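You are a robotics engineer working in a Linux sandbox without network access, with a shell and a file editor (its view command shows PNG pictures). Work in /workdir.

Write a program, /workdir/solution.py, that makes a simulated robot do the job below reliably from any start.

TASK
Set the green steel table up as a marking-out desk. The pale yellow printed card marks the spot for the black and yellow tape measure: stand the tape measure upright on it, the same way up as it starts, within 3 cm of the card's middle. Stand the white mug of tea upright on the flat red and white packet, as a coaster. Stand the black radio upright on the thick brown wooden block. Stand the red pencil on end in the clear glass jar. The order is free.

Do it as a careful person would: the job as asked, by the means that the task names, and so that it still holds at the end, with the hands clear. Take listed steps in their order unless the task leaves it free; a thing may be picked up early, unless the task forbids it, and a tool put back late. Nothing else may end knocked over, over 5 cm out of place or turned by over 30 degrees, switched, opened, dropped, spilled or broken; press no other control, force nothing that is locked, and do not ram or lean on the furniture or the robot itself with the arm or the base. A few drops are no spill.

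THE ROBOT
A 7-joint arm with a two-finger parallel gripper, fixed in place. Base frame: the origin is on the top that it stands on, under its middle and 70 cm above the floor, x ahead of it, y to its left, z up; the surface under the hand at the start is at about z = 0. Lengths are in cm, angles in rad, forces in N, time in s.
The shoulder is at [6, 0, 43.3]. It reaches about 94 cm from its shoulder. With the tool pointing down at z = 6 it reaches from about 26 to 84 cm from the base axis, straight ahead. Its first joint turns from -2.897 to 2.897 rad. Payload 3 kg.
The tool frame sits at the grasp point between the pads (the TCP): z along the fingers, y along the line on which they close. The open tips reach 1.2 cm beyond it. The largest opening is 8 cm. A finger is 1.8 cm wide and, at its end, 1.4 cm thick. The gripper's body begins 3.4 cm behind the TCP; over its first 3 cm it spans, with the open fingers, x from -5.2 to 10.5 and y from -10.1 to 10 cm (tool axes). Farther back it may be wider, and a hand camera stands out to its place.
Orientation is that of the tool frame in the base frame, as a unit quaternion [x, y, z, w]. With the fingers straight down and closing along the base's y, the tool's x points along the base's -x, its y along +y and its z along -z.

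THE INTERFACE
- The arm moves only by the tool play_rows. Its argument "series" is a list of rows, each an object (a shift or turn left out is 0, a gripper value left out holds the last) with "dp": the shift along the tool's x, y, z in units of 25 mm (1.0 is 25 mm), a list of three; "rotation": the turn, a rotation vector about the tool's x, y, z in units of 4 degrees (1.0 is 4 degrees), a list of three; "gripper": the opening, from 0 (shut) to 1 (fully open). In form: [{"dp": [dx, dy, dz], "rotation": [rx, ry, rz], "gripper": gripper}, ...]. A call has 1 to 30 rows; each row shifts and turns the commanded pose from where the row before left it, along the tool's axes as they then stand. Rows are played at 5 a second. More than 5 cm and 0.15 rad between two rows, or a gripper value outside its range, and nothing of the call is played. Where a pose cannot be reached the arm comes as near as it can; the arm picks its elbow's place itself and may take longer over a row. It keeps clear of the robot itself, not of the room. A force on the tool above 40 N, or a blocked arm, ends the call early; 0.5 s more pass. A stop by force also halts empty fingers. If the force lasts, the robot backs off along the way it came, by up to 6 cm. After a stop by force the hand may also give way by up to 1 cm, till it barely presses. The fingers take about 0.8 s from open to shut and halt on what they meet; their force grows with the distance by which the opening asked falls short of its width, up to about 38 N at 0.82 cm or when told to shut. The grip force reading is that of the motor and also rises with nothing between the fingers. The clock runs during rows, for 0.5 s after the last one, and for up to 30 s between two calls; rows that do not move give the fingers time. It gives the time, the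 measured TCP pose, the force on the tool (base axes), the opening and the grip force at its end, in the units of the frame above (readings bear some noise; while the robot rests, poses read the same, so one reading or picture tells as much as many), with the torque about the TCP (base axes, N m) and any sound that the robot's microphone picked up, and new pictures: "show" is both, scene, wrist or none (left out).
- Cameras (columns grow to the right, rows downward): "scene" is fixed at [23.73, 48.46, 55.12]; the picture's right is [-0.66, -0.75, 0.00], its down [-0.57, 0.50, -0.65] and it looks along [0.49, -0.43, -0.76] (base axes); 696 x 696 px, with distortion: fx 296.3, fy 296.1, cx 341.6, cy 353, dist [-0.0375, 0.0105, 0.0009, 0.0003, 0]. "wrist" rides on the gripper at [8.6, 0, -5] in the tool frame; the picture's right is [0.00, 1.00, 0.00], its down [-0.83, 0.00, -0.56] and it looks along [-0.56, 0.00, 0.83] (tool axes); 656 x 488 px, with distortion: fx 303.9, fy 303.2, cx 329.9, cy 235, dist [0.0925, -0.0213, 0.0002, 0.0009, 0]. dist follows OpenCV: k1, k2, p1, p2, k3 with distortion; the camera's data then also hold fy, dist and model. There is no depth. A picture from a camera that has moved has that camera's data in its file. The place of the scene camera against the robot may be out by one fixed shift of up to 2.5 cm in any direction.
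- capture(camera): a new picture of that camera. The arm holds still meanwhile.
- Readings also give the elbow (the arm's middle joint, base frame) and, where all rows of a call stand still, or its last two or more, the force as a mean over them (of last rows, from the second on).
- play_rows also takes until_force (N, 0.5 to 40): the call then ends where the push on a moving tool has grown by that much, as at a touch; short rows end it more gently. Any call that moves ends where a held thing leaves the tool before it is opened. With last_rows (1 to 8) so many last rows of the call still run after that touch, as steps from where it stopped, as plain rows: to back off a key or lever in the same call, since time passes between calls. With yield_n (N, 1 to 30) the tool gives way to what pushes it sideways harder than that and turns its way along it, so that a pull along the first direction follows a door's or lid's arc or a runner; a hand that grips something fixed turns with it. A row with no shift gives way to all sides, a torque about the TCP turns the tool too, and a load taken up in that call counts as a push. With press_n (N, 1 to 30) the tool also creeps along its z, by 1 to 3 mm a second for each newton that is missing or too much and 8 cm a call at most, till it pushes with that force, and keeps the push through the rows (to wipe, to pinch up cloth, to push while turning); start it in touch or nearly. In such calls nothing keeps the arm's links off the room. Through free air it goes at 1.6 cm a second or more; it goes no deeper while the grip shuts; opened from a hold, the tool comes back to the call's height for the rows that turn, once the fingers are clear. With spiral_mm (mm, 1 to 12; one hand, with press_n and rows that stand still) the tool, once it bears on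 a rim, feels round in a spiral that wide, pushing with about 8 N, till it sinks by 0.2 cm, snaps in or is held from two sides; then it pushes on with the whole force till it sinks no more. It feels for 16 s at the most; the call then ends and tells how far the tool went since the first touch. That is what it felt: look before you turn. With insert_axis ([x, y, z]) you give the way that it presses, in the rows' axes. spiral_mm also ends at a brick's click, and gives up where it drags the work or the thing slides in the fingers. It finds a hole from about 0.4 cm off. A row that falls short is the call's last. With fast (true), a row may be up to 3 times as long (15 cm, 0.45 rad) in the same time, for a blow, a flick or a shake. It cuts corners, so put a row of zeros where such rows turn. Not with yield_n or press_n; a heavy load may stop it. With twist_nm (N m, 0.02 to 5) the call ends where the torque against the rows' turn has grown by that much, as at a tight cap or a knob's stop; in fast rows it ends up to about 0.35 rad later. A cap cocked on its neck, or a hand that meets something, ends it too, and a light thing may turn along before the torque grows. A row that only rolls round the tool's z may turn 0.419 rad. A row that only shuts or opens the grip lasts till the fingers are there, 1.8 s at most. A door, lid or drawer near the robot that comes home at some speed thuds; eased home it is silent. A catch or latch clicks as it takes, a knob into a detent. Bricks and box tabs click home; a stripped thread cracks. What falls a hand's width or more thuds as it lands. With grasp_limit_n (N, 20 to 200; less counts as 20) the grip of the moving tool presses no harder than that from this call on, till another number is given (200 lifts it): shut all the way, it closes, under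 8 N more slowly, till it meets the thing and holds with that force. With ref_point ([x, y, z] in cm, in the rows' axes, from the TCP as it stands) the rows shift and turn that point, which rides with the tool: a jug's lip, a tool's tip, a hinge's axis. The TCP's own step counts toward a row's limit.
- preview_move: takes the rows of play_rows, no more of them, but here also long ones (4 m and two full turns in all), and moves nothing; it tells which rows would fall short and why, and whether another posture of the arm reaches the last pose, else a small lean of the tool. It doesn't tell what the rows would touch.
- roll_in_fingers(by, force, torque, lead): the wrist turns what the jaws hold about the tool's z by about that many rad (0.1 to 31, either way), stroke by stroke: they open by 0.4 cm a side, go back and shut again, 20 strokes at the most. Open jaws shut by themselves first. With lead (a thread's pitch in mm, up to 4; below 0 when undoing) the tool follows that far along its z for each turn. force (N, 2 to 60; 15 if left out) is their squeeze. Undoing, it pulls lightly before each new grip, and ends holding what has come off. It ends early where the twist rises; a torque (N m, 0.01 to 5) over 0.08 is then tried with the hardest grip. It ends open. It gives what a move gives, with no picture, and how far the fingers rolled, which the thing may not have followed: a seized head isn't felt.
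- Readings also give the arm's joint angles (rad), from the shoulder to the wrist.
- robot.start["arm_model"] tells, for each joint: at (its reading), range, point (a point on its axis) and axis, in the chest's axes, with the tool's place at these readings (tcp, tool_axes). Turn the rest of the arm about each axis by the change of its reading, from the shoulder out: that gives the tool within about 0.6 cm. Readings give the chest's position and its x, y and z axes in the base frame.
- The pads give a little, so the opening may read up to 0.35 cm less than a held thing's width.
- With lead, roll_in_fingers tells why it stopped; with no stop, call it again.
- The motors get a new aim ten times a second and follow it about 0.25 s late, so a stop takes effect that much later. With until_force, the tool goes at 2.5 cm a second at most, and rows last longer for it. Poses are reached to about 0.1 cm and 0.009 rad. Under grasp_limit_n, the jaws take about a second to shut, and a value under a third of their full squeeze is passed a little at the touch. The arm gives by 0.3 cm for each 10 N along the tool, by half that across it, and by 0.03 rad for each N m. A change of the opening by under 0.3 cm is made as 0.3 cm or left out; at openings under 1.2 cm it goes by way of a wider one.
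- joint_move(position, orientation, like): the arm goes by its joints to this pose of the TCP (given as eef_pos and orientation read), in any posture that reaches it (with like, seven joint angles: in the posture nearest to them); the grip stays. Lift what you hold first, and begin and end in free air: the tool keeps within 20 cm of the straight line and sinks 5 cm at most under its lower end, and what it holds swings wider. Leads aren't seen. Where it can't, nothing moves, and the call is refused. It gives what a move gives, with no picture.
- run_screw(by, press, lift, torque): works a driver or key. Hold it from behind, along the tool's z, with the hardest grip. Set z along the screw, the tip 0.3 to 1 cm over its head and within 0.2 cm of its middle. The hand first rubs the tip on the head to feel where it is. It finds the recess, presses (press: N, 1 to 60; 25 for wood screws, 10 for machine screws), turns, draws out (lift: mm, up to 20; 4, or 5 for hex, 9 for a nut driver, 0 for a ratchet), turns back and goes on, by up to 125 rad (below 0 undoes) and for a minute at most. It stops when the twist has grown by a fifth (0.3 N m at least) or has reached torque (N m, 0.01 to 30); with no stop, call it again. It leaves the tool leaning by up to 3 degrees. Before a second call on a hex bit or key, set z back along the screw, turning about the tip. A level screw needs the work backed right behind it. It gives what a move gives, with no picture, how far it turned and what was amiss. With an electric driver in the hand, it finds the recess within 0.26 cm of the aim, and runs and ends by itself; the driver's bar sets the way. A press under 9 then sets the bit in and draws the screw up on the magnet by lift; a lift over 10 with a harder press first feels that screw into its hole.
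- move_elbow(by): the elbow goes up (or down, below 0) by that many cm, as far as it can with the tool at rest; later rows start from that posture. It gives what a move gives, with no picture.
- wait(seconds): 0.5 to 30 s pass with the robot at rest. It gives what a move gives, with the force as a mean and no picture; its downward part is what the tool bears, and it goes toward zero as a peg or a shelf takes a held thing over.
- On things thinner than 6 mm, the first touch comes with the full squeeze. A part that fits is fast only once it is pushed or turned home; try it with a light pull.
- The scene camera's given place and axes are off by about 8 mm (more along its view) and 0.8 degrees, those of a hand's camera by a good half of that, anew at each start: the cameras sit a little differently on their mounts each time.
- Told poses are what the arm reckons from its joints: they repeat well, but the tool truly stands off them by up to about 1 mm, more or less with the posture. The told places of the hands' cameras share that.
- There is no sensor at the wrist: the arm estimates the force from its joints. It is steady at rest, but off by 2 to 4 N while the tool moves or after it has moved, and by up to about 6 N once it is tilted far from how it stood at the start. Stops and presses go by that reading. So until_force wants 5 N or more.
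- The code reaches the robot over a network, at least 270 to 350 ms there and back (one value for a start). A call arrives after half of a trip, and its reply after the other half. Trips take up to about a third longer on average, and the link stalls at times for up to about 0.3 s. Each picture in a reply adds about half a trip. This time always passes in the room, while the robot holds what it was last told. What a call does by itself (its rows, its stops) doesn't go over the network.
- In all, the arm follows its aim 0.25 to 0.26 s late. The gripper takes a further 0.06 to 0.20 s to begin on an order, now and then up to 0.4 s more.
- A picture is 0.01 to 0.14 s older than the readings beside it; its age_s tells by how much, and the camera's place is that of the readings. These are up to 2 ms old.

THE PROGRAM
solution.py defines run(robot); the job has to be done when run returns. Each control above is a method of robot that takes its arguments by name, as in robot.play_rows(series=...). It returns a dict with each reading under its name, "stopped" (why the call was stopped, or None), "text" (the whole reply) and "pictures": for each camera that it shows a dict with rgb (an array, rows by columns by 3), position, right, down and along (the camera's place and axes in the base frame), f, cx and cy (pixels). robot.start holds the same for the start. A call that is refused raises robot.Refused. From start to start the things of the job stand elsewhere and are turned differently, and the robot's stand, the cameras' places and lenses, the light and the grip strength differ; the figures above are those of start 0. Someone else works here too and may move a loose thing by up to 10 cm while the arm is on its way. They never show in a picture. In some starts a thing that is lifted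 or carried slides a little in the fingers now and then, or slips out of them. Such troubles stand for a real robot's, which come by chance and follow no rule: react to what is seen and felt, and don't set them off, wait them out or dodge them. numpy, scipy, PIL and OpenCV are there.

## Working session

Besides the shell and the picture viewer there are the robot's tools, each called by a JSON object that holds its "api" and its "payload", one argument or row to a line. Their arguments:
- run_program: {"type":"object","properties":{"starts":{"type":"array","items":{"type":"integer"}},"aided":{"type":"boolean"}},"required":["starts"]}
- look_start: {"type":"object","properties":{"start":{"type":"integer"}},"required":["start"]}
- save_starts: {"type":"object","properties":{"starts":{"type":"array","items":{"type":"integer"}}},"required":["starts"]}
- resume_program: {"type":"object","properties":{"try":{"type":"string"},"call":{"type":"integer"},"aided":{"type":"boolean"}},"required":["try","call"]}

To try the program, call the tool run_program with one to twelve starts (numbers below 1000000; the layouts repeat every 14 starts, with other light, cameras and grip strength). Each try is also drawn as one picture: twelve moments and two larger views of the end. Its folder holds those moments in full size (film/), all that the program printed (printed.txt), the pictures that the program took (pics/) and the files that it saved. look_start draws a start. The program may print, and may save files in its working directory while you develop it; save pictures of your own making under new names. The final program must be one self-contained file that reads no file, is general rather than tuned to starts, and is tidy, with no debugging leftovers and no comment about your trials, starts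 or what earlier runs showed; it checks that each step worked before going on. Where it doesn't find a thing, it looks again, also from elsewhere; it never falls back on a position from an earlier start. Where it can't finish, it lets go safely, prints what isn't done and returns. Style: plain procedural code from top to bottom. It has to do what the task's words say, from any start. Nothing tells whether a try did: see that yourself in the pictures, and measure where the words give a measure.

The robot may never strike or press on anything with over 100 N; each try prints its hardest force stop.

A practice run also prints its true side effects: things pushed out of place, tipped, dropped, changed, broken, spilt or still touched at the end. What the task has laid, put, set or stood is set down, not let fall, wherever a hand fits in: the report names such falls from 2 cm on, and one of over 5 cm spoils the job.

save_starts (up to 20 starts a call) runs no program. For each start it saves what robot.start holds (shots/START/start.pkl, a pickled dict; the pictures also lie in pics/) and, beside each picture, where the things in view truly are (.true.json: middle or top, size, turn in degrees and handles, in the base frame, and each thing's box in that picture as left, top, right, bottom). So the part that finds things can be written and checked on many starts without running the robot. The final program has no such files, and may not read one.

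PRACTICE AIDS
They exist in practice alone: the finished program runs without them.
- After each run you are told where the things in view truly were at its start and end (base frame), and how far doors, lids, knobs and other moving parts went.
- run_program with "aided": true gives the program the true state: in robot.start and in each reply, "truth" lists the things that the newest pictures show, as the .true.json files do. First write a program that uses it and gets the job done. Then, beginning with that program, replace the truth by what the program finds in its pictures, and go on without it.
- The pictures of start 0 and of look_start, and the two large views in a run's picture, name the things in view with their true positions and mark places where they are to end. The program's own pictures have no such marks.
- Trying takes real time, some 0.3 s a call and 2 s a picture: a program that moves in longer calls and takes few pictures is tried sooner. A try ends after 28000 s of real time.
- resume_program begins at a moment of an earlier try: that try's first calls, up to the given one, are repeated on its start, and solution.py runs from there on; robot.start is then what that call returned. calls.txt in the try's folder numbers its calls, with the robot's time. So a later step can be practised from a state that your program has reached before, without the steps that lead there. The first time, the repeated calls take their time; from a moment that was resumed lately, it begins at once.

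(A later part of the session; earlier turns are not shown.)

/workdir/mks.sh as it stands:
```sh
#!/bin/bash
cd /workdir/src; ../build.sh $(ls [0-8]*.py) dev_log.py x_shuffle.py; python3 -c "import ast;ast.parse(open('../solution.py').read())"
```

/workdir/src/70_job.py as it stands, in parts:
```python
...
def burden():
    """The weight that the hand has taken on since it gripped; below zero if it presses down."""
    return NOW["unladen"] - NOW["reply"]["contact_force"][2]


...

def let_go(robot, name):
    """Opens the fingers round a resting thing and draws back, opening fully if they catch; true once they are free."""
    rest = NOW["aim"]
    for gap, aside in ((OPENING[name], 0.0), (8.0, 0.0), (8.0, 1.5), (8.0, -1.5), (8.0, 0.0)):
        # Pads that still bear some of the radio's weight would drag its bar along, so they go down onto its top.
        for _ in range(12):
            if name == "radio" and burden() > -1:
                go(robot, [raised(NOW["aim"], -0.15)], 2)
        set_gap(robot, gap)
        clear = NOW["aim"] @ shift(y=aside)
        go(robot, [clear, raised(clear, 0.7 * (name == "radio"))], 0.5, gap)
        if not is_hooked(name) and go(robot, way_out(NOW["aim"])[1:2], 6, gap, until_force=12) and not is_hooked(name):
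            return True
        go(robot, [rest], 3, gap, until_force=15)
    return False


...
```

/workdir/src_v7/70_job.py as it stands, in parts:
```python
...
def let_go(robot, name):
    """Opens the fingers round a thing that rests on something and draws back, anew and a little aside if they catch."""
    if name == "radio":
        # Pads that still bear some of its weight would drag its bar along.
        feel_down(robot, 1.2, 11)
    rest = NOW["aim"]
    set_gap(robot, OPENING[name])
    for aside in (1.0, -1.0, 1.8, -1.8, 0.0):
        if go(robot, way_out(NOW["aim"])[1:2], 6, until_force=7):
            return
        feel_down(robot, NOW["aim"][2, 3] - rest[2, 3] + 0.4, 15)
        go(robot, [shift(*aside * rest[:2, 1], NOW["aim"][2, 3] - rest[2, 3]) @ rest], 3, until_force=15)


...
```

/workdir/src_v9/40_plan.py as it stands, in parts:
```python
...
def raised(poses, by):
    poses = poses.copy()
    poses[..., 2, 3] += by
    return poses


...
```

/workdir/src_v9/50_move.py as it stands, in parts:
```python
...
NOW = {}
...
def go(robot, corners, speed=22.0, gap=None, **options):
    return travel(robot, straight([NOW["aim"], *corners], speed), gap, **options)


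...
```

```bash
cd /workdir && python3 - <<'EOF'
def sub(f,a,b):
    t=open(f).read(); assert t.count(a)==1,(f,a); open(f,'w').write(t.replace(a,b))
sub('src/70_job.py','''def let_go(robot, name):''','''def unload_bar(robot):
    """Takes the radio's weight off the pads, which would drag its bar along: down onto its top, then just clear."""
    for _ in range(12):
        if burden() > -2:
            go(robot, [raised(NOW["aim"], -0.15)], 2)
    go(robot, [raised(NOW["tool"], 0.14)], 2)


def let_go(robot, name):''')
sub('src/70_job.py','''        # Pads that still bear some of the radio's weight would drag its bar along, so they go down onto its top.
        for _ in range(12):
            if name == "radio" and burden() > -1:
                go(robot, [raised(NOW["aim"], -0.15)], 2)
''','''        if name == "radio":
            unload_bar(robot)
''')
EOF
./mks.sh
```

```text
(no output)
```

{"api": "run_program", "payload": {
  "starts": [343,344,345,346,347,348,349,341]
}}

```text
start 343: the program ran to its end; ended at 1392 s after 449 calls; force stops 0; side effects: table tape tipped; table tape was dropped, not set down; picture: runs/052_start343/film.png
truly, at the start (base frame, cm): tape measure middle [15.0, -26.5, 3.3], turned -45.0 degrees; job card middle [61.1, -15.1, 0.0], turned 168.0 degrees; mug middle [33.6, -37.9, 4.8], turned 117.0 degrees; disc packet middle [45.0, -24.3, 1.3], turned 77.0 degrees; radio middle [60.0, 32.3, 9.6], turned 128.0 degrees; timber offcut middle [88.2, 7.6, 3.0], turned -45.0 degrees; carpenter pencil middle [53.6, 15.7, 0.4], turned -101.0 degrees; brush jar top [62.6, 9.3, 0.4], turned -108.0 degrees; brush jar middle [62.6, 9.3, 4.5], turned -108.0 degrees
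truly, at the end (base frame, cm): tape measure middle [28.8, -21.2, 1.6], turned -62.0 degrees; job card middle [61.1, -15.1, 0.0], turned 168.0 degrees; mug middle [43.8, -25.4, 7.2], turned -142.0 degrees; disc packet middle [45.0, -24.3, 1.2], turned 77.0 degrees; radio middle [88.3, 6.2, 15.6], turned 130.0 degrees; timber offcut middle [88.2, 7.6, 3.0], turned -45.0 degrees; carpenter pencil middle [62.7, 8.9, 5.9], turned 99.0 degrees; brush jar top [62.7, 9.3, 0.4], turned -108.0 degrees; brush jar middle [62.7, 9.3, 4.5], turned -108.0 degrees; radio tuning knob middle [86.0, 17.0, 11.6], turned to 0.0 degrees (shut 0.0, open 270.0)
truly, parts that move: radio tuning knob turns from 0 (shut) to 270 (open) degrees: 0 at the start, 0 to 0 on the way, 0 at the end; radio volume knob turns from 0 (shut) to 270 (open) degrees: 0 at the start, 0 to 0 on the way, 0 at the end
Not done: the tape is not seen standing in its place at the card.

start 344: the program ran to its end; ended at 586 s after 241 calls; force stops 0; side effects: none; picture: runs/052_start344/film.png
truly, at the start (base frame, cm): tape measure middle [43.5, -46.8, 3.3], turned 0.0 degrees; job card middle [46.4, -33.1, 0.0], turned 154.0 degrees; mug middle [44.4, -57.1, 4.8], turned -3.0 degrees; disc packet middle [66.6, -54.9, 1.3], turned -130.0 degrees; radio middle [40.0, 7.6, 9.6], turned -41.0 degrees; timber offcut middle [69.6, 7.0, 3.0], turned 112.0 degrees; carpenter pencil middle [62.3, -35.7, 0.4], turned 45.0 degrees; brush jar top [56.2, -18.1, 0.4], turned -65.0 degrees; radio tuning knob middle [44.0, -2.8, 5.6], turned to 0.0 degrees (shut 0.0, open 270.0); radio volume knob middle [40.5, 0.3, 5.6], turned to 0.0 degrees (shut 0.0, open 270.0); brush jar middle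 [56.2, -18.1, 4.5], turned -65.0 degrees
truly, at the end (base frame, cm): tape measure middle [46.4, -33.1, 3.4], turned 34.0 degrees; job card middle [46.4, -33.1, 0.0], turned 154.0 degrees; mug middle [64.7, -55.3, 7.2], turned -161.0 degrees; disc packet middle [66.6, -54.9, 1.2], turned -130.0 degrees; radio middle [70.1, 8.8, 15.6], turned -68.0 degrees; timber offcut middle [69.6, 7.0, 3.0], turned 112.0 degrees; carpenter pencil middle [56.2, -18.1, 5.9], turned -81.0 degrees; brush jar top [56.2, -18.1, 0.4], turned -65.0 degrees; radio tuning knob middle [69.0, -2.2, 11.6], turned to 0.0 degrees (shut 0.0, open 270.0); radio volume knob middle [67.2, 2.1, 11.6], turned to 0.0 degrees (shut 0.0, open 270.0); brush jar middle [56.2, -18.1, 4.5], turned -65.0 degrees
truly, parts that move: radio tuning knob turns from 0 (shut) to 270 (open) degrees: 0 at the start, 0 to 0 on the way, 0 at the end; radio volume knob turns from 0 (shut) to 270 (open) degrees: 0 at the start, 0 to 0 on the way, 0 at the end

start 345: the program ran to its end; ended at 665 s after 247 calls; force stops 0; side effects: none; picture: runs/052_start345/film.png
truly, at the start (base frame, cm): tape measure middle [47.5, -58.7, 3.3], turned 0.0 degrees; job card middle [48.0, -51.8, 0.0], turned 0.0 degrees; mug middle [62.2, -63.9, 4.8], turned -144.0 degrees; disc packet middle [73.2, -48.3, 1.3], turned -47.0 degrees; radio middle [40.6, 1.4, 9.6], turned -79.0 degrees; timber offcut middle [69.5, -15.7, 3.0], turned -74.0 degrees; carpenter pencil middle [46.5, -42.2, 0.4], turned 173.0 degrees; brush jar top [51.6, -25.2, 0.4], turned 55.0 degrees; radio volume knob middle [36.6, -4.7, 5.6], turned to 0.0 degrees (shut 0.0, open 270.0); radio tuning knob middle [37.5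, -9.3, 5.6], turned to 0.0 degrees (shut 0.0, open 270.0)
truly, at the end (base frame, cm): tape measure middle [48.1, -51.8, 3.4], turned 0.0 degrees; job card middle [48.0, -51.8, 0.0], turned 0.0 degrees; mug middle [71.7, -48.5, 7.2], turned -163.0 degrees; disc packet middle [73.2, -48.3, 1.2], turned -47.0 degrees; radio middle [70.3, -15.6, 15.6], turned -75.0 degrees; timber offcut middle [69.5, -15.7, 3.0], turned -74.0 degrees; carpenter pencil middle [51.6, -25.4, 5.9], turned 91.0 degrees; brush jar top [51.6, -25.2, 0.4], turned 55.0 degrees; radio volume knob middle [66.7, -22.0, 11.6], turned to 0.0 degrees (shut 0.0, open 270.0); radio tuning knob middle [67.9, -26.5, 11.6], turned to 0.0 degrees (shut 0.0, open 270.0); brush jar middle [51.6, -25.2, 4.5], turned 55.0 degrees
truly, parts that move: radio volume knob turns from 0 (shut) to 270 (open) degrees: 0 at the start, 0 to 0 on the way, 0 at the end; radio tuning knob turns from 0 (shut) to 270 (open) degrees: 0 at the start, 0 to 0 on the way, 0 at the end

start 346: the program ran to its end; ended at 738 s after 274 calls; force stops 0; side effects: none; picture: runs/052_start346/film.png
truly, at the start (base frame, cm): tape measure middle [48.1, -31.5, 3.3], turned 0.0 degrees; job card middle [52.7, -60.4, 0.0], turned -66.0 degrees; mug middle [70.7, -49.1, 4.8], turned -144.0 degrees; disc packet middle [70.4, -31.1, 1.3], turned -129.0 degrees; radio middle [43.5, 0.2, 9.6], turned -15.0 degrees; timber offcut middle [77.5, 0.0, 3.0], turned 0.0 degrees; carpenter pencil middle [51.7, -21.5, 0.4], turned 73.0 degrees; brush jar top [66.7, -14.3, 0.4], turned -28.0 degrees; radio volume knob middle [47.2, -6.1, 5.6], turned to 0.0 degrees (shut 0.0, open 270.0); radio tuning knob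 middle [51.8, -7.3, 5.6], turned to 0.0 degrees (shut 0.0, open 270.0); brush jar middle [66.7, -14.3, 4.5], turned -28.0 degrees
truly, at the end (base frame, cm): tape measure middle [52.8, -60.3, 3.4], turned 9.0 degrees; job card middle [52.7, -60.4, 0.0], turned -66.0 degrees; mug middle [69.2, -29.7, 7.2], turned 119.0 degrees; disc packet middle [70.4, -31.1, 1.2], turned -129.0 degrees; radio middle [77.6, 0.7, 15.6], turned 0.0 degrees; timber offcut middle [77.5, 0.0, 3.0], turned 0.0 degrees; carpenter pencil middle [66.7, -14.8, 5.9], turned 75.0 degrees; brush jar top [66.7, -14.3, 0.4], turned -28.0 degrees; radio volume knob middle [82.8, -4.5, 11.6], turned to 0.0 degrees (shut 0.0, open 270.0); brush jar middle [66.7, -14.3, 4.5], turned -28.0 degrees; radio tuning knob middle [87.5, -4.5, 11.6], turned to 0.0 degrees (shut 0.0, open 270.0)
truly, parts that move: radio volume knob turns from 0 (shut) to 270 (open) degrees: 0 at the start, 0 to 0 on the way, 0 at the end; radio tuning knob turns from 0 (shut) to 270 (open) degrees: 0 at the start, 0 to 0 on the way, 0 at the end

start 347: the program ran to its end; ended at 580 s after 231 calls; force stops 0; side effects: none; picture: runs/052_start347/film.png
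truly, at the start (base frame, cm): tape measure middle [42.3, -42.5, 3.3], turned 0.0 degrees; job card middle [45.0, -37.0, 0.0], turned 0.0 degrees; mug middle [65.7, -54.1, 4.8], turned 86.0 degrees; disc packet middle [62.6, -26.3, 1.3], turned 117.0 degrees; radio middle [35.4, 4.0, 9.6], turned 157.0 degrees; timber offcut middle [63.7, 12.7, 3.0], turned 81.0 degrees; carpenter pencil middle [50.6, -19.0, 0.4], turned -59.0 degrees; brush jar top [39.0, -23.0, 0.4], turned -125.0 degrees; brush jar middle [39.0, -23.0, 4.5], turned -125.0 degrees
truly, at the end (base frame, cm): tape measure middle [45.1, -36.8, 3.4], turned 0.0 degrees; job card middle [45.0, -36.9, 0.0], turned 0.0 degrees; mug middle [64.0, -25.7, 7.2], turned 26.0 degrees; disc packet middle [62.6, -26.3, 1.2], turned 117.0 degrees; radio middle [64.1, 12.8, 15.6], turned -101.0 degrees; timber offcut middle [63.7, 12.7, 3.0], turned 81.0 degrees; carpenter pencil middle [38.8, -22.3, 5.9], turned 105.0 degrees; brush jar top [39.0, -23.0, 0.4], turned -125.0 degrees; brush jar middle [39.0, -23.0, 4.5], turned -125.0 degrees; radio tuning knob middle [57.2, 4.0, 11.6], turned to 0.0 degrees (shut 0.0, open 270.0)
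truly, parts that move: radio volume knob turns from 0 (shut) to 270 (open) degrees: 0 at the start, 0 to 0 on the way, 0 at the end; radio tuning knob turns from 0 (shut) to 270 (open) degrees: 0 at the start, 0 to 0 on the way, 0 at the end

start 348: the program ran to its end; ended at 570 s after 231 calls; force stops 0; side effects: none; picture: runs/052_start348/film.png
truly, at the start (base frame, cm): tape measure middle [21.9, -62.7, 3.3], turned 0.0 degrees; job card middle [25.3, -38.1, 0.0], turned 64.0 degrees; mug middle [44.3, -63.2, 4.8], turned -38.0 degrees; disc packet middle [44.6, -45.4, 1.3], turned 41.0 degrees; radio middle [29.0, 9.3, 9.6], turned -178.0 degrees; timber offcut middle [67.0, 12.7, 3.0], turned -38.0 degrees; carpenter pencil middle [46.2, -15.7, 0.4], turned 177.0 degrees; brush jar top [67.1, -27.8, 0.4], turned 115.0 degrees
truly, at the end (base frame, cm): tape measure middle [25.4, -38.0, 3.4], turned 19.0 degrees; job card middle [25.3, -38.1, 0.0], turned 64.0 degrees; mug middle [46.1, -45.1, 7.2], turned 11.0 degrees; disc packet middle [44.6, -45.4, 1.2], turned 41.0 degrees; radio middle [67.5, 13.1, 15.6], turned -40.0 degrees; timber offcut middle [67.0, 12.7, 3.0], turned -38.0 degrees; carpenter pencil middle [67.2, -28.0, 5.9], turned -130.0 degrees; brush jar top [67.1, -27.8, 0.4], turned 115.0 degrees; brush jar middle [67.1, -27.8, 4.5], turned 115.0 degrees; radio tuning knob middle [71.9, 2.8, 11.6], turned to 0.0 degrees (shut 0.0, open 270.0)
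truly, parts that move: radio volume knob turns from 0 (shut) to 270 (open) degrees: 0 at the start, 0 to 0 on the way, 0 at the end; radio tuning knob turns from 0 (shut) to 270 (open) degrees: 0 at the start, 0 to 0 on the way, 0 at the end

start 349: the program ran to its end; ended at 554 s after 225 calls; force stops 0; side effects: none; picture: runs/052_start349/film.png
truly, at the start (base frame, cm): tape measure middle [41.8, -64.8, 3.3], turned 0.0 degrees; job card middle [43.3, -54.8, 0.0], turned -62.0 degrees; mug middle [62.9, -62.5, 4.8], turned 155.0 degrees; disc packet middle [64.0, -43.1, 1.3], turned 23.0 degrees; radio middle [35.3, -6.3, 9.6], turned -4.0 degrees; timber offcut middle [71.7, 4.8, 3.0], turned 170.0 degrees; carpenter pencil middle [69.4, -29.8, 0.4], turned 34.0 degrees; brush jar top [47.4, -20.6, 0.4], turned 114.0 degrees; radio tuning knob middle [44.8, -12.1, 5.6], turned to 0.0 degrees (shut 0.0, open 270.0); radio volume knob middle [40.1, -11.8, 5.6], turned to 0.0 degrees (shut 0.0, open 270.0); brush jar middle [47.4, -20.6, 4.5], turned 114.0 degrees
truly, at the end (base frame, cm): tape measure middle [43.3, -55.0, 3.4], turned 13.0 degrees; job card middle [43.3, -54.8, 0.0], turned -62.0 degrees; mug middle [63.2, -44.6, 7.2], turned -112.0 degrees; disc packet middle [64.0, -43.1, 1.2], turned 23.0 degrees; radio middle [70.9, 6.2, 15.6], turned -12.0 degrees; timber offcut middle [71.7, 4.8, 3.0], turned 170.0 degrees; carpenter pencil middle [47.5, -20.7, 5.9], turned 157.0 degrees; brush jar top [47.4, -20.6, 0.4], turned 114.0 degrees; brush jar middle [47.4, -20.6, 4.5], turned 114.0 degrees; radio volume knob middle [74.9, 0.0, 11.6], turned to 0.0 degrees (shut 0.0, open 270.0)
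truly, parts that move: radio tuning knob turns from 0 (shut) to 270 (open) degrees: 0 at the start, 0 to 0 on the way, 0 at the end; radio volume knob turns from 0 (shut) to 270 (open) degrees: 0 at the start, 0 to 0 on the way, 0 at the end

start 341: the program ran to its end; ended at 644 s after 240 calls; force stops 0; side effects: none; picture: runs/052_start341/film.png
truly, at the start (base frame, cm): tape measure middle [47.2, 16.6, 3.3], turned 0.0 degrees; job card middle [27.0, 30.7, 0.0], turned 92.0 degrees; mug middle [31.8, 10.3, 4.8], turned 14.0 degrees; disc packet middle [43.8, 37.6, 1.3], turned -118.0 degrees; radio middle [15.0, 75.9, 9.6], turned 0.0 degrees; timber offcut middle [47.0, 74.7, 3.0], turned 0.0 degrees; carpenter pencil middle [25.6, 43.9, 0.4], turned 165.0 degrees; brush jar top [38.5, 54.9, 0.4], turned 178.0 degrees; brush jar middle [38.5, 54.9, 4.5], turned 178.0 degrees
truly, at the end (base frame, cm): tape measure middle [27.0, 30.9, 3.4], turned 1.0 degrees; job card middle [27.0, 30.7, 0.0], turned 91.0 degrees; mug middle [45.0, 36.3, 7.2], turned -45.0 degrees; disc packet middle [43.8, 37.6, 1.2], turned -118.0 degrees; radio middle [47.3, 73.9, 15.6], turned -1.0 degrees; timber offcut middle [47.0, 74.7, 3.0], turned 0.0 degrees; carpenter pencil middle [39.6, 55.8, 5.9], turned 36.0 degrees; brush jar top [38.5, 54.9, 0.4], turned 178.0 degrees; radio volume knob middle [52.4, 68.6, 11.6], turned to 0.0 degrees (shut 0.0, open 270.0); brush jar middle [38.5, 54.9, 4.5], turned 178.0 degrees; radio tuning knob middle [57.0, 68.5, 11.6], turned to 0.0 degrees (shut 0.0, open 270.0)
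truly, parts that move: radio volume knob turns from 0 (shut) to 270 (open) degrees: 0 at the start, 0 to 0 on the way, 0 at the end; radio tuning knob turns from 0 (shut) to 270 (open) degrees: 0 at the start, 0 to 0 on the way, 0 at the end
```

```bash
cd /workdir && export OMP_NUM_THREADS=1 && ALL=1 python3 rep.py 052 343 | cut -c1-2500; ls runs/052_start343; wc -l runs/052_start343/*.txt
```

```text
343 : PLAN NONE of 0 PLAN NONE of 0 FAIL | PLAN NONE of 0 PLAN NONE of 0 FAIL | mug->None c4.3 dz0.08 FAIL | tape->None c19.7 [#53 play_ 16  t128 [26.35, -22.92, 17.98] F [0.4, 1.7, 0.8] gap 0.0 stopped in row 8: the held thing left the tool] NOCARRY dz13.56 LOST tape LOST tape {track tape UNSURE q0.21 s1.70 (25.9 -22.7 0.0 y153)} {LOCATE tape False} {track tape UNSURE q0.50 s1.00 (25.9 -22.7 0.0 y153)} {LOCATE tape False} {track tape UNSURE q0.08 s1.00 (25.9 -22.7 0.0 y153)} {LOCATE tape False} {track tape UNSURE q0.32 s1.00 (25.9 -22.7 0.0 y153)} {LOCATE tape False} {track tape UNSURE q0.00 s0.00 (25.9 -22.7 0.0 y153)} {LOCATE tape False} {track tape UNSURE q0.00 s0.00 (25.9 -22.7 0.0 y153)} {LOCATE tape False} {track tape UNSURE q0.00 s0.00 (25.9 -22.7 0.0 y153)} {LOCATE tape False} {track tape UNSURE q0.00 s0.00 (25.9 -22.7 0.0 y153)} {LOCATE tape False} {track tape UNSURE q0.00 s0.00 (25.9 -22.7 0.0 y153)} {LOCATE tape False} {track tape UNSURE q0.00 s0.00 (25.9 -22.7 0.0 y153)} {LOCATE tape False} {track tape UNSURE q0.00 s0.00 (25.9 -22.7 0.0 y153)} {LOCATE tape False} {track tape UNSURE q0.00 s0.00 (25.9 -22.7 0.0 y153)} {LOCATE tape False} {track tape UNSURE q0.00 s0.00 (25.9 -22.7 0.0 y153)} {LOCATE tape False} {track tape UNSURE q0.00 s0.00 (25.9 -22.7 0.0 y153)} {LOCATE tape False} {track tape UNSURE q0.06 s1.00 (25.9 -22.7 0.0 y153)} {LOCATE tape False} {track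 tape UNSURE q0.13 s0.92 (25.9 -22.7 0.0 y153)} {LOCATE tape False} {track tape UNSURE q0.00 s0.00 (25.9 -22.7 0.0 y153)} {LOCATE tape False} {track tape UNSURE q0.00 s0.00 (25.9 -22.7 0.0 y153)} {LOCATE tape False} {track tape UNSURE q0.00 s0.00 (25.9 -22.7 0.0 y153)} {LOCATE tape False} {track tape UNSURE q0.00 s0.00 (25.9 -22.7 0.0 y153)} {LOCATE tape False} {track tape UNSURE q0.00 s0.00 (25.9 -22.7 0.0 y153)} {LOCATE tape False} FAIL | SHUFFLED radio(60.0 32.4 0.0 y129) mug(30.2 -30.8 0.0 y-163) tape(25.9 -22.7 0.0 y153) pencil(53.6 15.8 0.0 y-101) {LOCATE tape False} {LOCATE tape False} {LOCATE tape False} {LOCATE tape False} {LOCATE tape False} {LOCATE tape False} {LOCATE tape False} {LOCATE tape False} {LOCATE tape False} {LOCATE tape False} {LOCATE tape False} {LOCATE tape False} {LOCATE tape False} {LOCATE tape False} {LOCATE tape False} {LOCATE tape False} {LOCATE tape False} radio->block c3.3 dz0.36 OK | pencil->jar c6.4 nopick FAIL | pencil->jar c5.4 dz-0.04 OK | {track tape UNSURE q0.29 s1.38 (30.0 -22.2 0.0 y52)} {LOCATE tape False} {track tape UNSURE q0.20 s1.00 (30.0 -22.
calls.txt
dev.txt
film
film.png
log.pkl
pics
printed.txt
shuffled.pkl
solution.py
state.pkl
  449 runs/052_start343/calls.txt
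  771 runs/052_start343/dev.txt
    1 runs/052_start343/printed.txt
 1221 total
```

```bash
cd /workdir && cat src/70_job.py
```

```text
# ---------------------------------------------------------------------------
# The jobs
# ---------------------------------------------------------------------------

HELD_GAP = {"mug": (0.25, 1.9), "tape": (2.6, 3.7), "pencil": (0.6, 1.6), "radio": (0.6, 1.6)}
HOP = 1.2
BALKED = []

# For each try at a job, how far other things may seem to shift meanwhile before it is called off.
SLACKS = [1.2] * 4 + [3.0] * 4 + [10.0] * 4


def whole_way(plan):
    """Poses from over the thing to its goal, few enough for one preview."""
    low = swing(plan, np.linspace(0, plan["step"], 9), plan["low"]) if plan["step"] else []
    high = swing(plan, np.linspace(plan["step"], 1, 9), plan["lift"])
    return [*way_out(plan["start"])[-2::-1], *low, *high, plan["place"]]


def choose_plan(robot, plans):
    """Takes the hand to the station of the best plan that the robot can follow, and gives that plan."""
    for _ in range(6):
        plans = [plan for plan in plans if not any(near(plan["start"], pose, 0.5, 0.05) for pose in BALKED)]
        if not plans or not rise(robot):
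            break
        if jump(robot, way_out(plans[0]["start"])[-1]):
            for plan in [plan for plan in plans if plan["grasp"] is plans[0]["grasp"]][:3]:
                if in_reach(robot, whole_way(plan)):
                    return plan
        BALKED.append(plans[0]["start"])
    return None


def is_pinched(name):
    return NOW["reply"]["finger_gap"] > HELD_GAP[name][0]


def burden():
    """The weight that the hand has taken on since it gripped; below zero if it presses down."""
    return NOW["unladen"] - NOW["reply"]["contact_force"][2]


def is_pressed(plan):
    return plan["name"] == "pencil" and not plan["lift"]


def pick_up(robot, plan, slack):
    """Comes down on the thing, watching whether it stays where it was, and grips it; true if it is in the fingers."""
    name, before = plan["name"], dict(THINGS)
    arrived = go(robot, way_out(plan["start"])[3:1:-1], gap=0.0 if is_pressed(plan) else OPENING[name])
    for corner in (1, 0, None):
        if not arrived:
            BALKED.append(plan["start"])
            return False
        views = look(robot, name)
        if corner is None and fit(name, THINGS[name], views, THINGS)[1] > 0.28:
            # Right at the fingers, glare or a handle may hide much of the outline.
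            SURE.add(name)
        if name not in SURE or name in moved(before, 1.2) or moved(before, slack):
            return False
        if corner is not None:
            pose = way_out(THINGS[name] @ plan["grasp"])[corner]
            arrived = go(robot, [raised(pose, 0.8 * is_pressed(plan))], 6, until_force=12)
    if is_pressed(plan):
        return go(robot, [THINGS[name] @ plan["grasp"]], 0.6)
    NOW["unladen"] = NOW["reply"]["contact_force"][2]
    if set_gap(robot, 0.0) < HELD_GAP[name][1] and (is_pinched(name) or name == "radio"):
        return True
    set_gap(robot, OPENING[name])
    SURE.discard(name)
    return False


def still_held(robot, plan):
    """Whether the thing is still in the hand; shut fingers may bear the radio, which weight or sight then shows."""
    name = plan["name"]
    pose = NOW["tool"] @ np.linalg.inv(plan["grasp"])
    held = is_pinched(name) or is_pressed(plan) or name == "radio" and (
        burden() > 6 or fit(name, pose, take_views(robot, "wrist"), {})[1] > 0.5)
    if held:
        THINGS[name] = pose
    return held


def is_unchanged(robot, plan, slack):
    """Looks round with the thing in the hand; true if its target is there and nothing else has moved."""
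    before = dict(THINGS)
    look(robot, plan["target"], held=plan["name"])
    return not moved(before, slack) - {plan["name"]} and (plan["target"] in (None, "card", *SURE) or slack > 2)


def carry_along(robot, plan, begin, end, height, climb=0.0):
    """Takes the held thing along a part of its way, climbing by so much to the height; true if it is still held."""
    def way(shares):
        return swing(plan, begin + shares * (end - begin), height - climb * (1 - shares))

    first = way(np.zeros(1))
    guard = {"until_force": 8} if first[0, 2, 3] < NOW["aim"][2, 3] - 0.2 else {}
    return (go(robot, first, 6, **guard) and still_held(robot, plan)
            and travel(robot, eased(way, 12 if height else 4)) and still_held(robot, plan))


def has_slid(robot, plan, depth, level):
    """Dips the thing toward that level, which it meets only if it has slid in the fingers; notes its new hold."""
    name = plan["name"]
    if not (is_pinched(name) and feel_down(robot, depth, 7)):
        return False
    pose = NOW["tool"] @ np.linalg.inv(plan["grasp"])
    THINGS[name] = raised(pose, level - apply(pose, SURFACE[name])[:, 2].min())
    plan["grasp"] = np.linalg.inv(THINGS[name]) @ NOW["tool"]
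    plan["place"] = plan["goal"] @ plan["grasp"]
    return True


def has_swung(plan):
    """Whether the hand camera shows that the pencil has swung round between the fingers; notes its new hold."""
    view, angles, seen = NOW["view"], degrees(-100, 100, 2), []
    grasps = [plan["grasp"] @ shift(z=1) @ turn(y=angle) @ shift(z=-1) for angle in angles]
    for grasp in grasps:
        inside = np.zeros_like(view["free"])
        paint(inside, projection(view), apply(view["tool"] @ np.linalg.inv(grasp), BODY["pencil"]), 1)
        seen.append(likeness(view, "pencil")[inside & view["free"] > 0])
    best = np.argmax([values.sum() for values in seen])
    swung = abs(angles[best]) > 0.13 and seen[best].sum() > 0.6 * len(seen[best]) + 100
    if swung:
        plan["grasp"] = grasps[best]
    return swung


def can_stay(plan):
    """Whether a thing that has slid can stand on what it touches, till it is gripped anew."""
    pose = THINGS[plan["name"]]
    return plan["name"] != "pencil" and (pose[2, 3] < 0.5 or near(pose, plan["goal"], 4.2, np.pi))


def set_down(robot, plan, offset):
    """Lowers the thing onto its goal, shifted by the offset; true if it rests there and the target has stayed."""
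    name, target, before = plan["name"], plan["target"], dict(THINGS)
    place, over = offset @ plan["place"], offset @ NOW["aim"]
    if not go(robot, [over, raised(place, min(HEADROOM + 0.2, over[2, 3] - place[2, 3]))], 8, until_force=8):
        return False
    if not (feel_down(robot, NOW["aim"][2, 3] - place[2, 3] + HEADROOM, 7) and (name == "radio" or is_pinched(name))):
        SURE.discard(target)
        return False
    THINGS[name] = offset @ plan["goal"]
    if target == "jar":
        # A pencil that misses the jar's mouth gives way, and lets the hand sink too far.
        return NOW["tool"][2, 3] > place[2, 3] - 0.7
    look(robot, target, held=name)
    return target not in moved(before, 1.5)


def carry(robot, plan, slack):
    """Takes the held thing to its goal, checking the grip and the target on the way; true once it can be let go."""
    name, target, step, before = plan["name"], plan["target"], plan["step"], dict(THINGS)
    plan["start"] = NOW["aim"]
    in_sight = [share for share, pose in zip(SHARES, swing(plan, SHARES, plan["low"])) if target and share <= step
                and sight_from(pose, target, {**THINGS, name: pose @ np.linalg.inv(plan["grasp"])}) > 0.5]
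    halts = sorted({0.0, *in_sight[-1:], step})
    for begin, end in zip(halts, halts[1:]):
        if not (carry_along(robot, plan, begin, end, plan["low"]) and is_unchanged(robot, plan, slack)):
            return False
    if not plan["lift"]:
        return True
    if target and step and has_slid(robot, plan, LOW - 0.7, plan["low"] - LOW):
        plan["target"] = None
        return can_stay(plan)
    # What can slide far down in the fingers crosses in rising hops, so that it drags nothing along if it does.
    hops = bool(target) and name in ("mug", "tape")
    halts = np.linspace(step, 1, 2 + hops * int(plan["length"] * (1 - step) / 4))
    for begin, end in zip(halts, halts[1:]):
        if begin > step and has_slid(robot, plan, HOP, plan["lift"] - HEADROOM) and can_stay(plan):
            return True
        if not carry_along(robot, plan, begin, end, plan["lift"], hops * HOP):
            return False
    if not is_unchanged(robot, plan, slack) or target == "jar" and has_swung(plan):
        return False
    return set_down(robot, plan, shift(*(THINGS[target] - before[target])[:3, 3]) if target else np.eye(4))


def lower(robot, plan):
    """Lowers the held thing just where it is, till it rests on something."""
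    for _ in range(12):
        if NOW["aim"][2, 3] < plan["grasp"][2, 3] or feel_down(robot, 4.5, 7):
            return


def is_hooked(name):
    return name == "radio" and burden() > 6


def unload_bar(robot):
    """Takes the radio's weight off the pads, which would drag its bar along: down onto its top, then just clear."""
    for _ in range(12):
        if burden() > -2:
            go(robot, [raised(NOW["aim"], -0.15)], 2)
    go(robot, [raised(NOW["tool"], 0.14)], 2)


def let_go(robot, name):
    """Opens the fingers round a resting thing and draws back, opening fully if they catch; true once they are free."""
    rest = NOW["aim"]
    for gap, aside in ((OPENING[name], 0.0), (8.0, 0.0), (8.0, 1.5), (8.0, -1.5), (8.0, 0.0)):
        if name == "radio":
            unload_bar(robot)
        set_gap(robot, gap)
        clear = NOW["aim"] @ shift(y=aside)
        go(robot, [clear, raised(clear, 0.7 * (name == "radio"))], 0.5, gap)
        if not is_hooked(name) and go(robot, way_out(NOW["aim"])[1:2], 6, gap, until_force=12) and not is_hooked(name):
            return True
        go(robot, [rest], 3, gap, until_force=15)
    return False


def plan_anew(plan, origin, onward):
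    """A new way for the thing in the hand: on to its target if that is safe, else down onto a clear spot."""
    name, target = plan["name"], plan["target"]
    here = [dict(plan, start=NOW["aim"], joints=np.array(NOW["reply"]["joint angles"]), cost=0.0)]
    plans = plan_carry(here, THINGS, target) if onward and target in SURE else []
    if not plans:
        plans = plan_carry(here, THINGS, None, [(origin, 4.0), *free_spots(name, THINGS, (0.0,))], not plan["lift"])
    return plans[0] if plans else None


def do_job(robot, name, tries):
    """One try at a job, ending with a look at where the thing now is; false only if the hand is left caught."""
    target = TARGET[name]
    if not (find(robot, target) and find(robot, name)) or in_place(name):
        return True
    plan = choose_plan(robot, plan_job(name, THINGS)) or choose_plan(robot, plan_detour(name, THINGS))
    slack = SLACKS[tries - 1]
    if plan is None:
        SURE.discard(name)
    if plan is None or not pick_up(robot, plan, slack):
        return True
    origin, rests = THINGS[name], carry(robot, plan, slack)
    for again in range(4):
        new = not rests and still_held(robot, plan) and plan_anew(plan, origin, again < 2)
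        if not new:
            break
        plan, rests = new, carry(robot, new, slack)
    held = rests or name == "radio" or not plan["lift"] or still_held(robot, plan)
    if not rests:
        THINGS[name] = grounded(NOW["tool"] @ np.linalg.inv(plan["grasp"]))
        if held:
            lower(robot, plan)
    if held and not let_go(robot, name):
        return False
    FACING.pop(name, None)
    SURE.clear()
    if find(robot, name) and name == "tape":
        SURE.discard(target)
        find(robot, target)
    return True


def run(robot):
    for memory in (NOW, THINGS, SURE, FACING, BALKED):
        memory.clear()
    load_arm(robot.start)
    take_note(robot.start, tool_pose(robot.start))
    survey(robot)
    tries = dict.fromkeys(TARGET, 0)
    while True:
        seen = [name for name in TARGET if name in THINGS and TARGET[name] in THINGS]
        if all(in_place(name) or tries[name] == len(SLACKS) for name in seen):
            seen = [name for name in TARGET if find(robot, TARGET[name]) and find(robot, name)]
        todo = tuple(name for name in seen if not in_place(name) and tries[name] < len(SLACKS))
        if not todo:
            rise(robot)
            break
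        name = min(plan_order(todo, THINGS, {})[1], key=lambda name: tries[name] // 6)
        tries[name] += 1
        if not do_job(robot, name, tries[name]):
            print(f"Not done: the open fingers do not come free of the {name}.")
            break
    for name, target in TARGET.items():
        if not (name in seen and in_place(name)):
            print(f"Not done: the {name} is not seen standing in its place at the {target}.")
```

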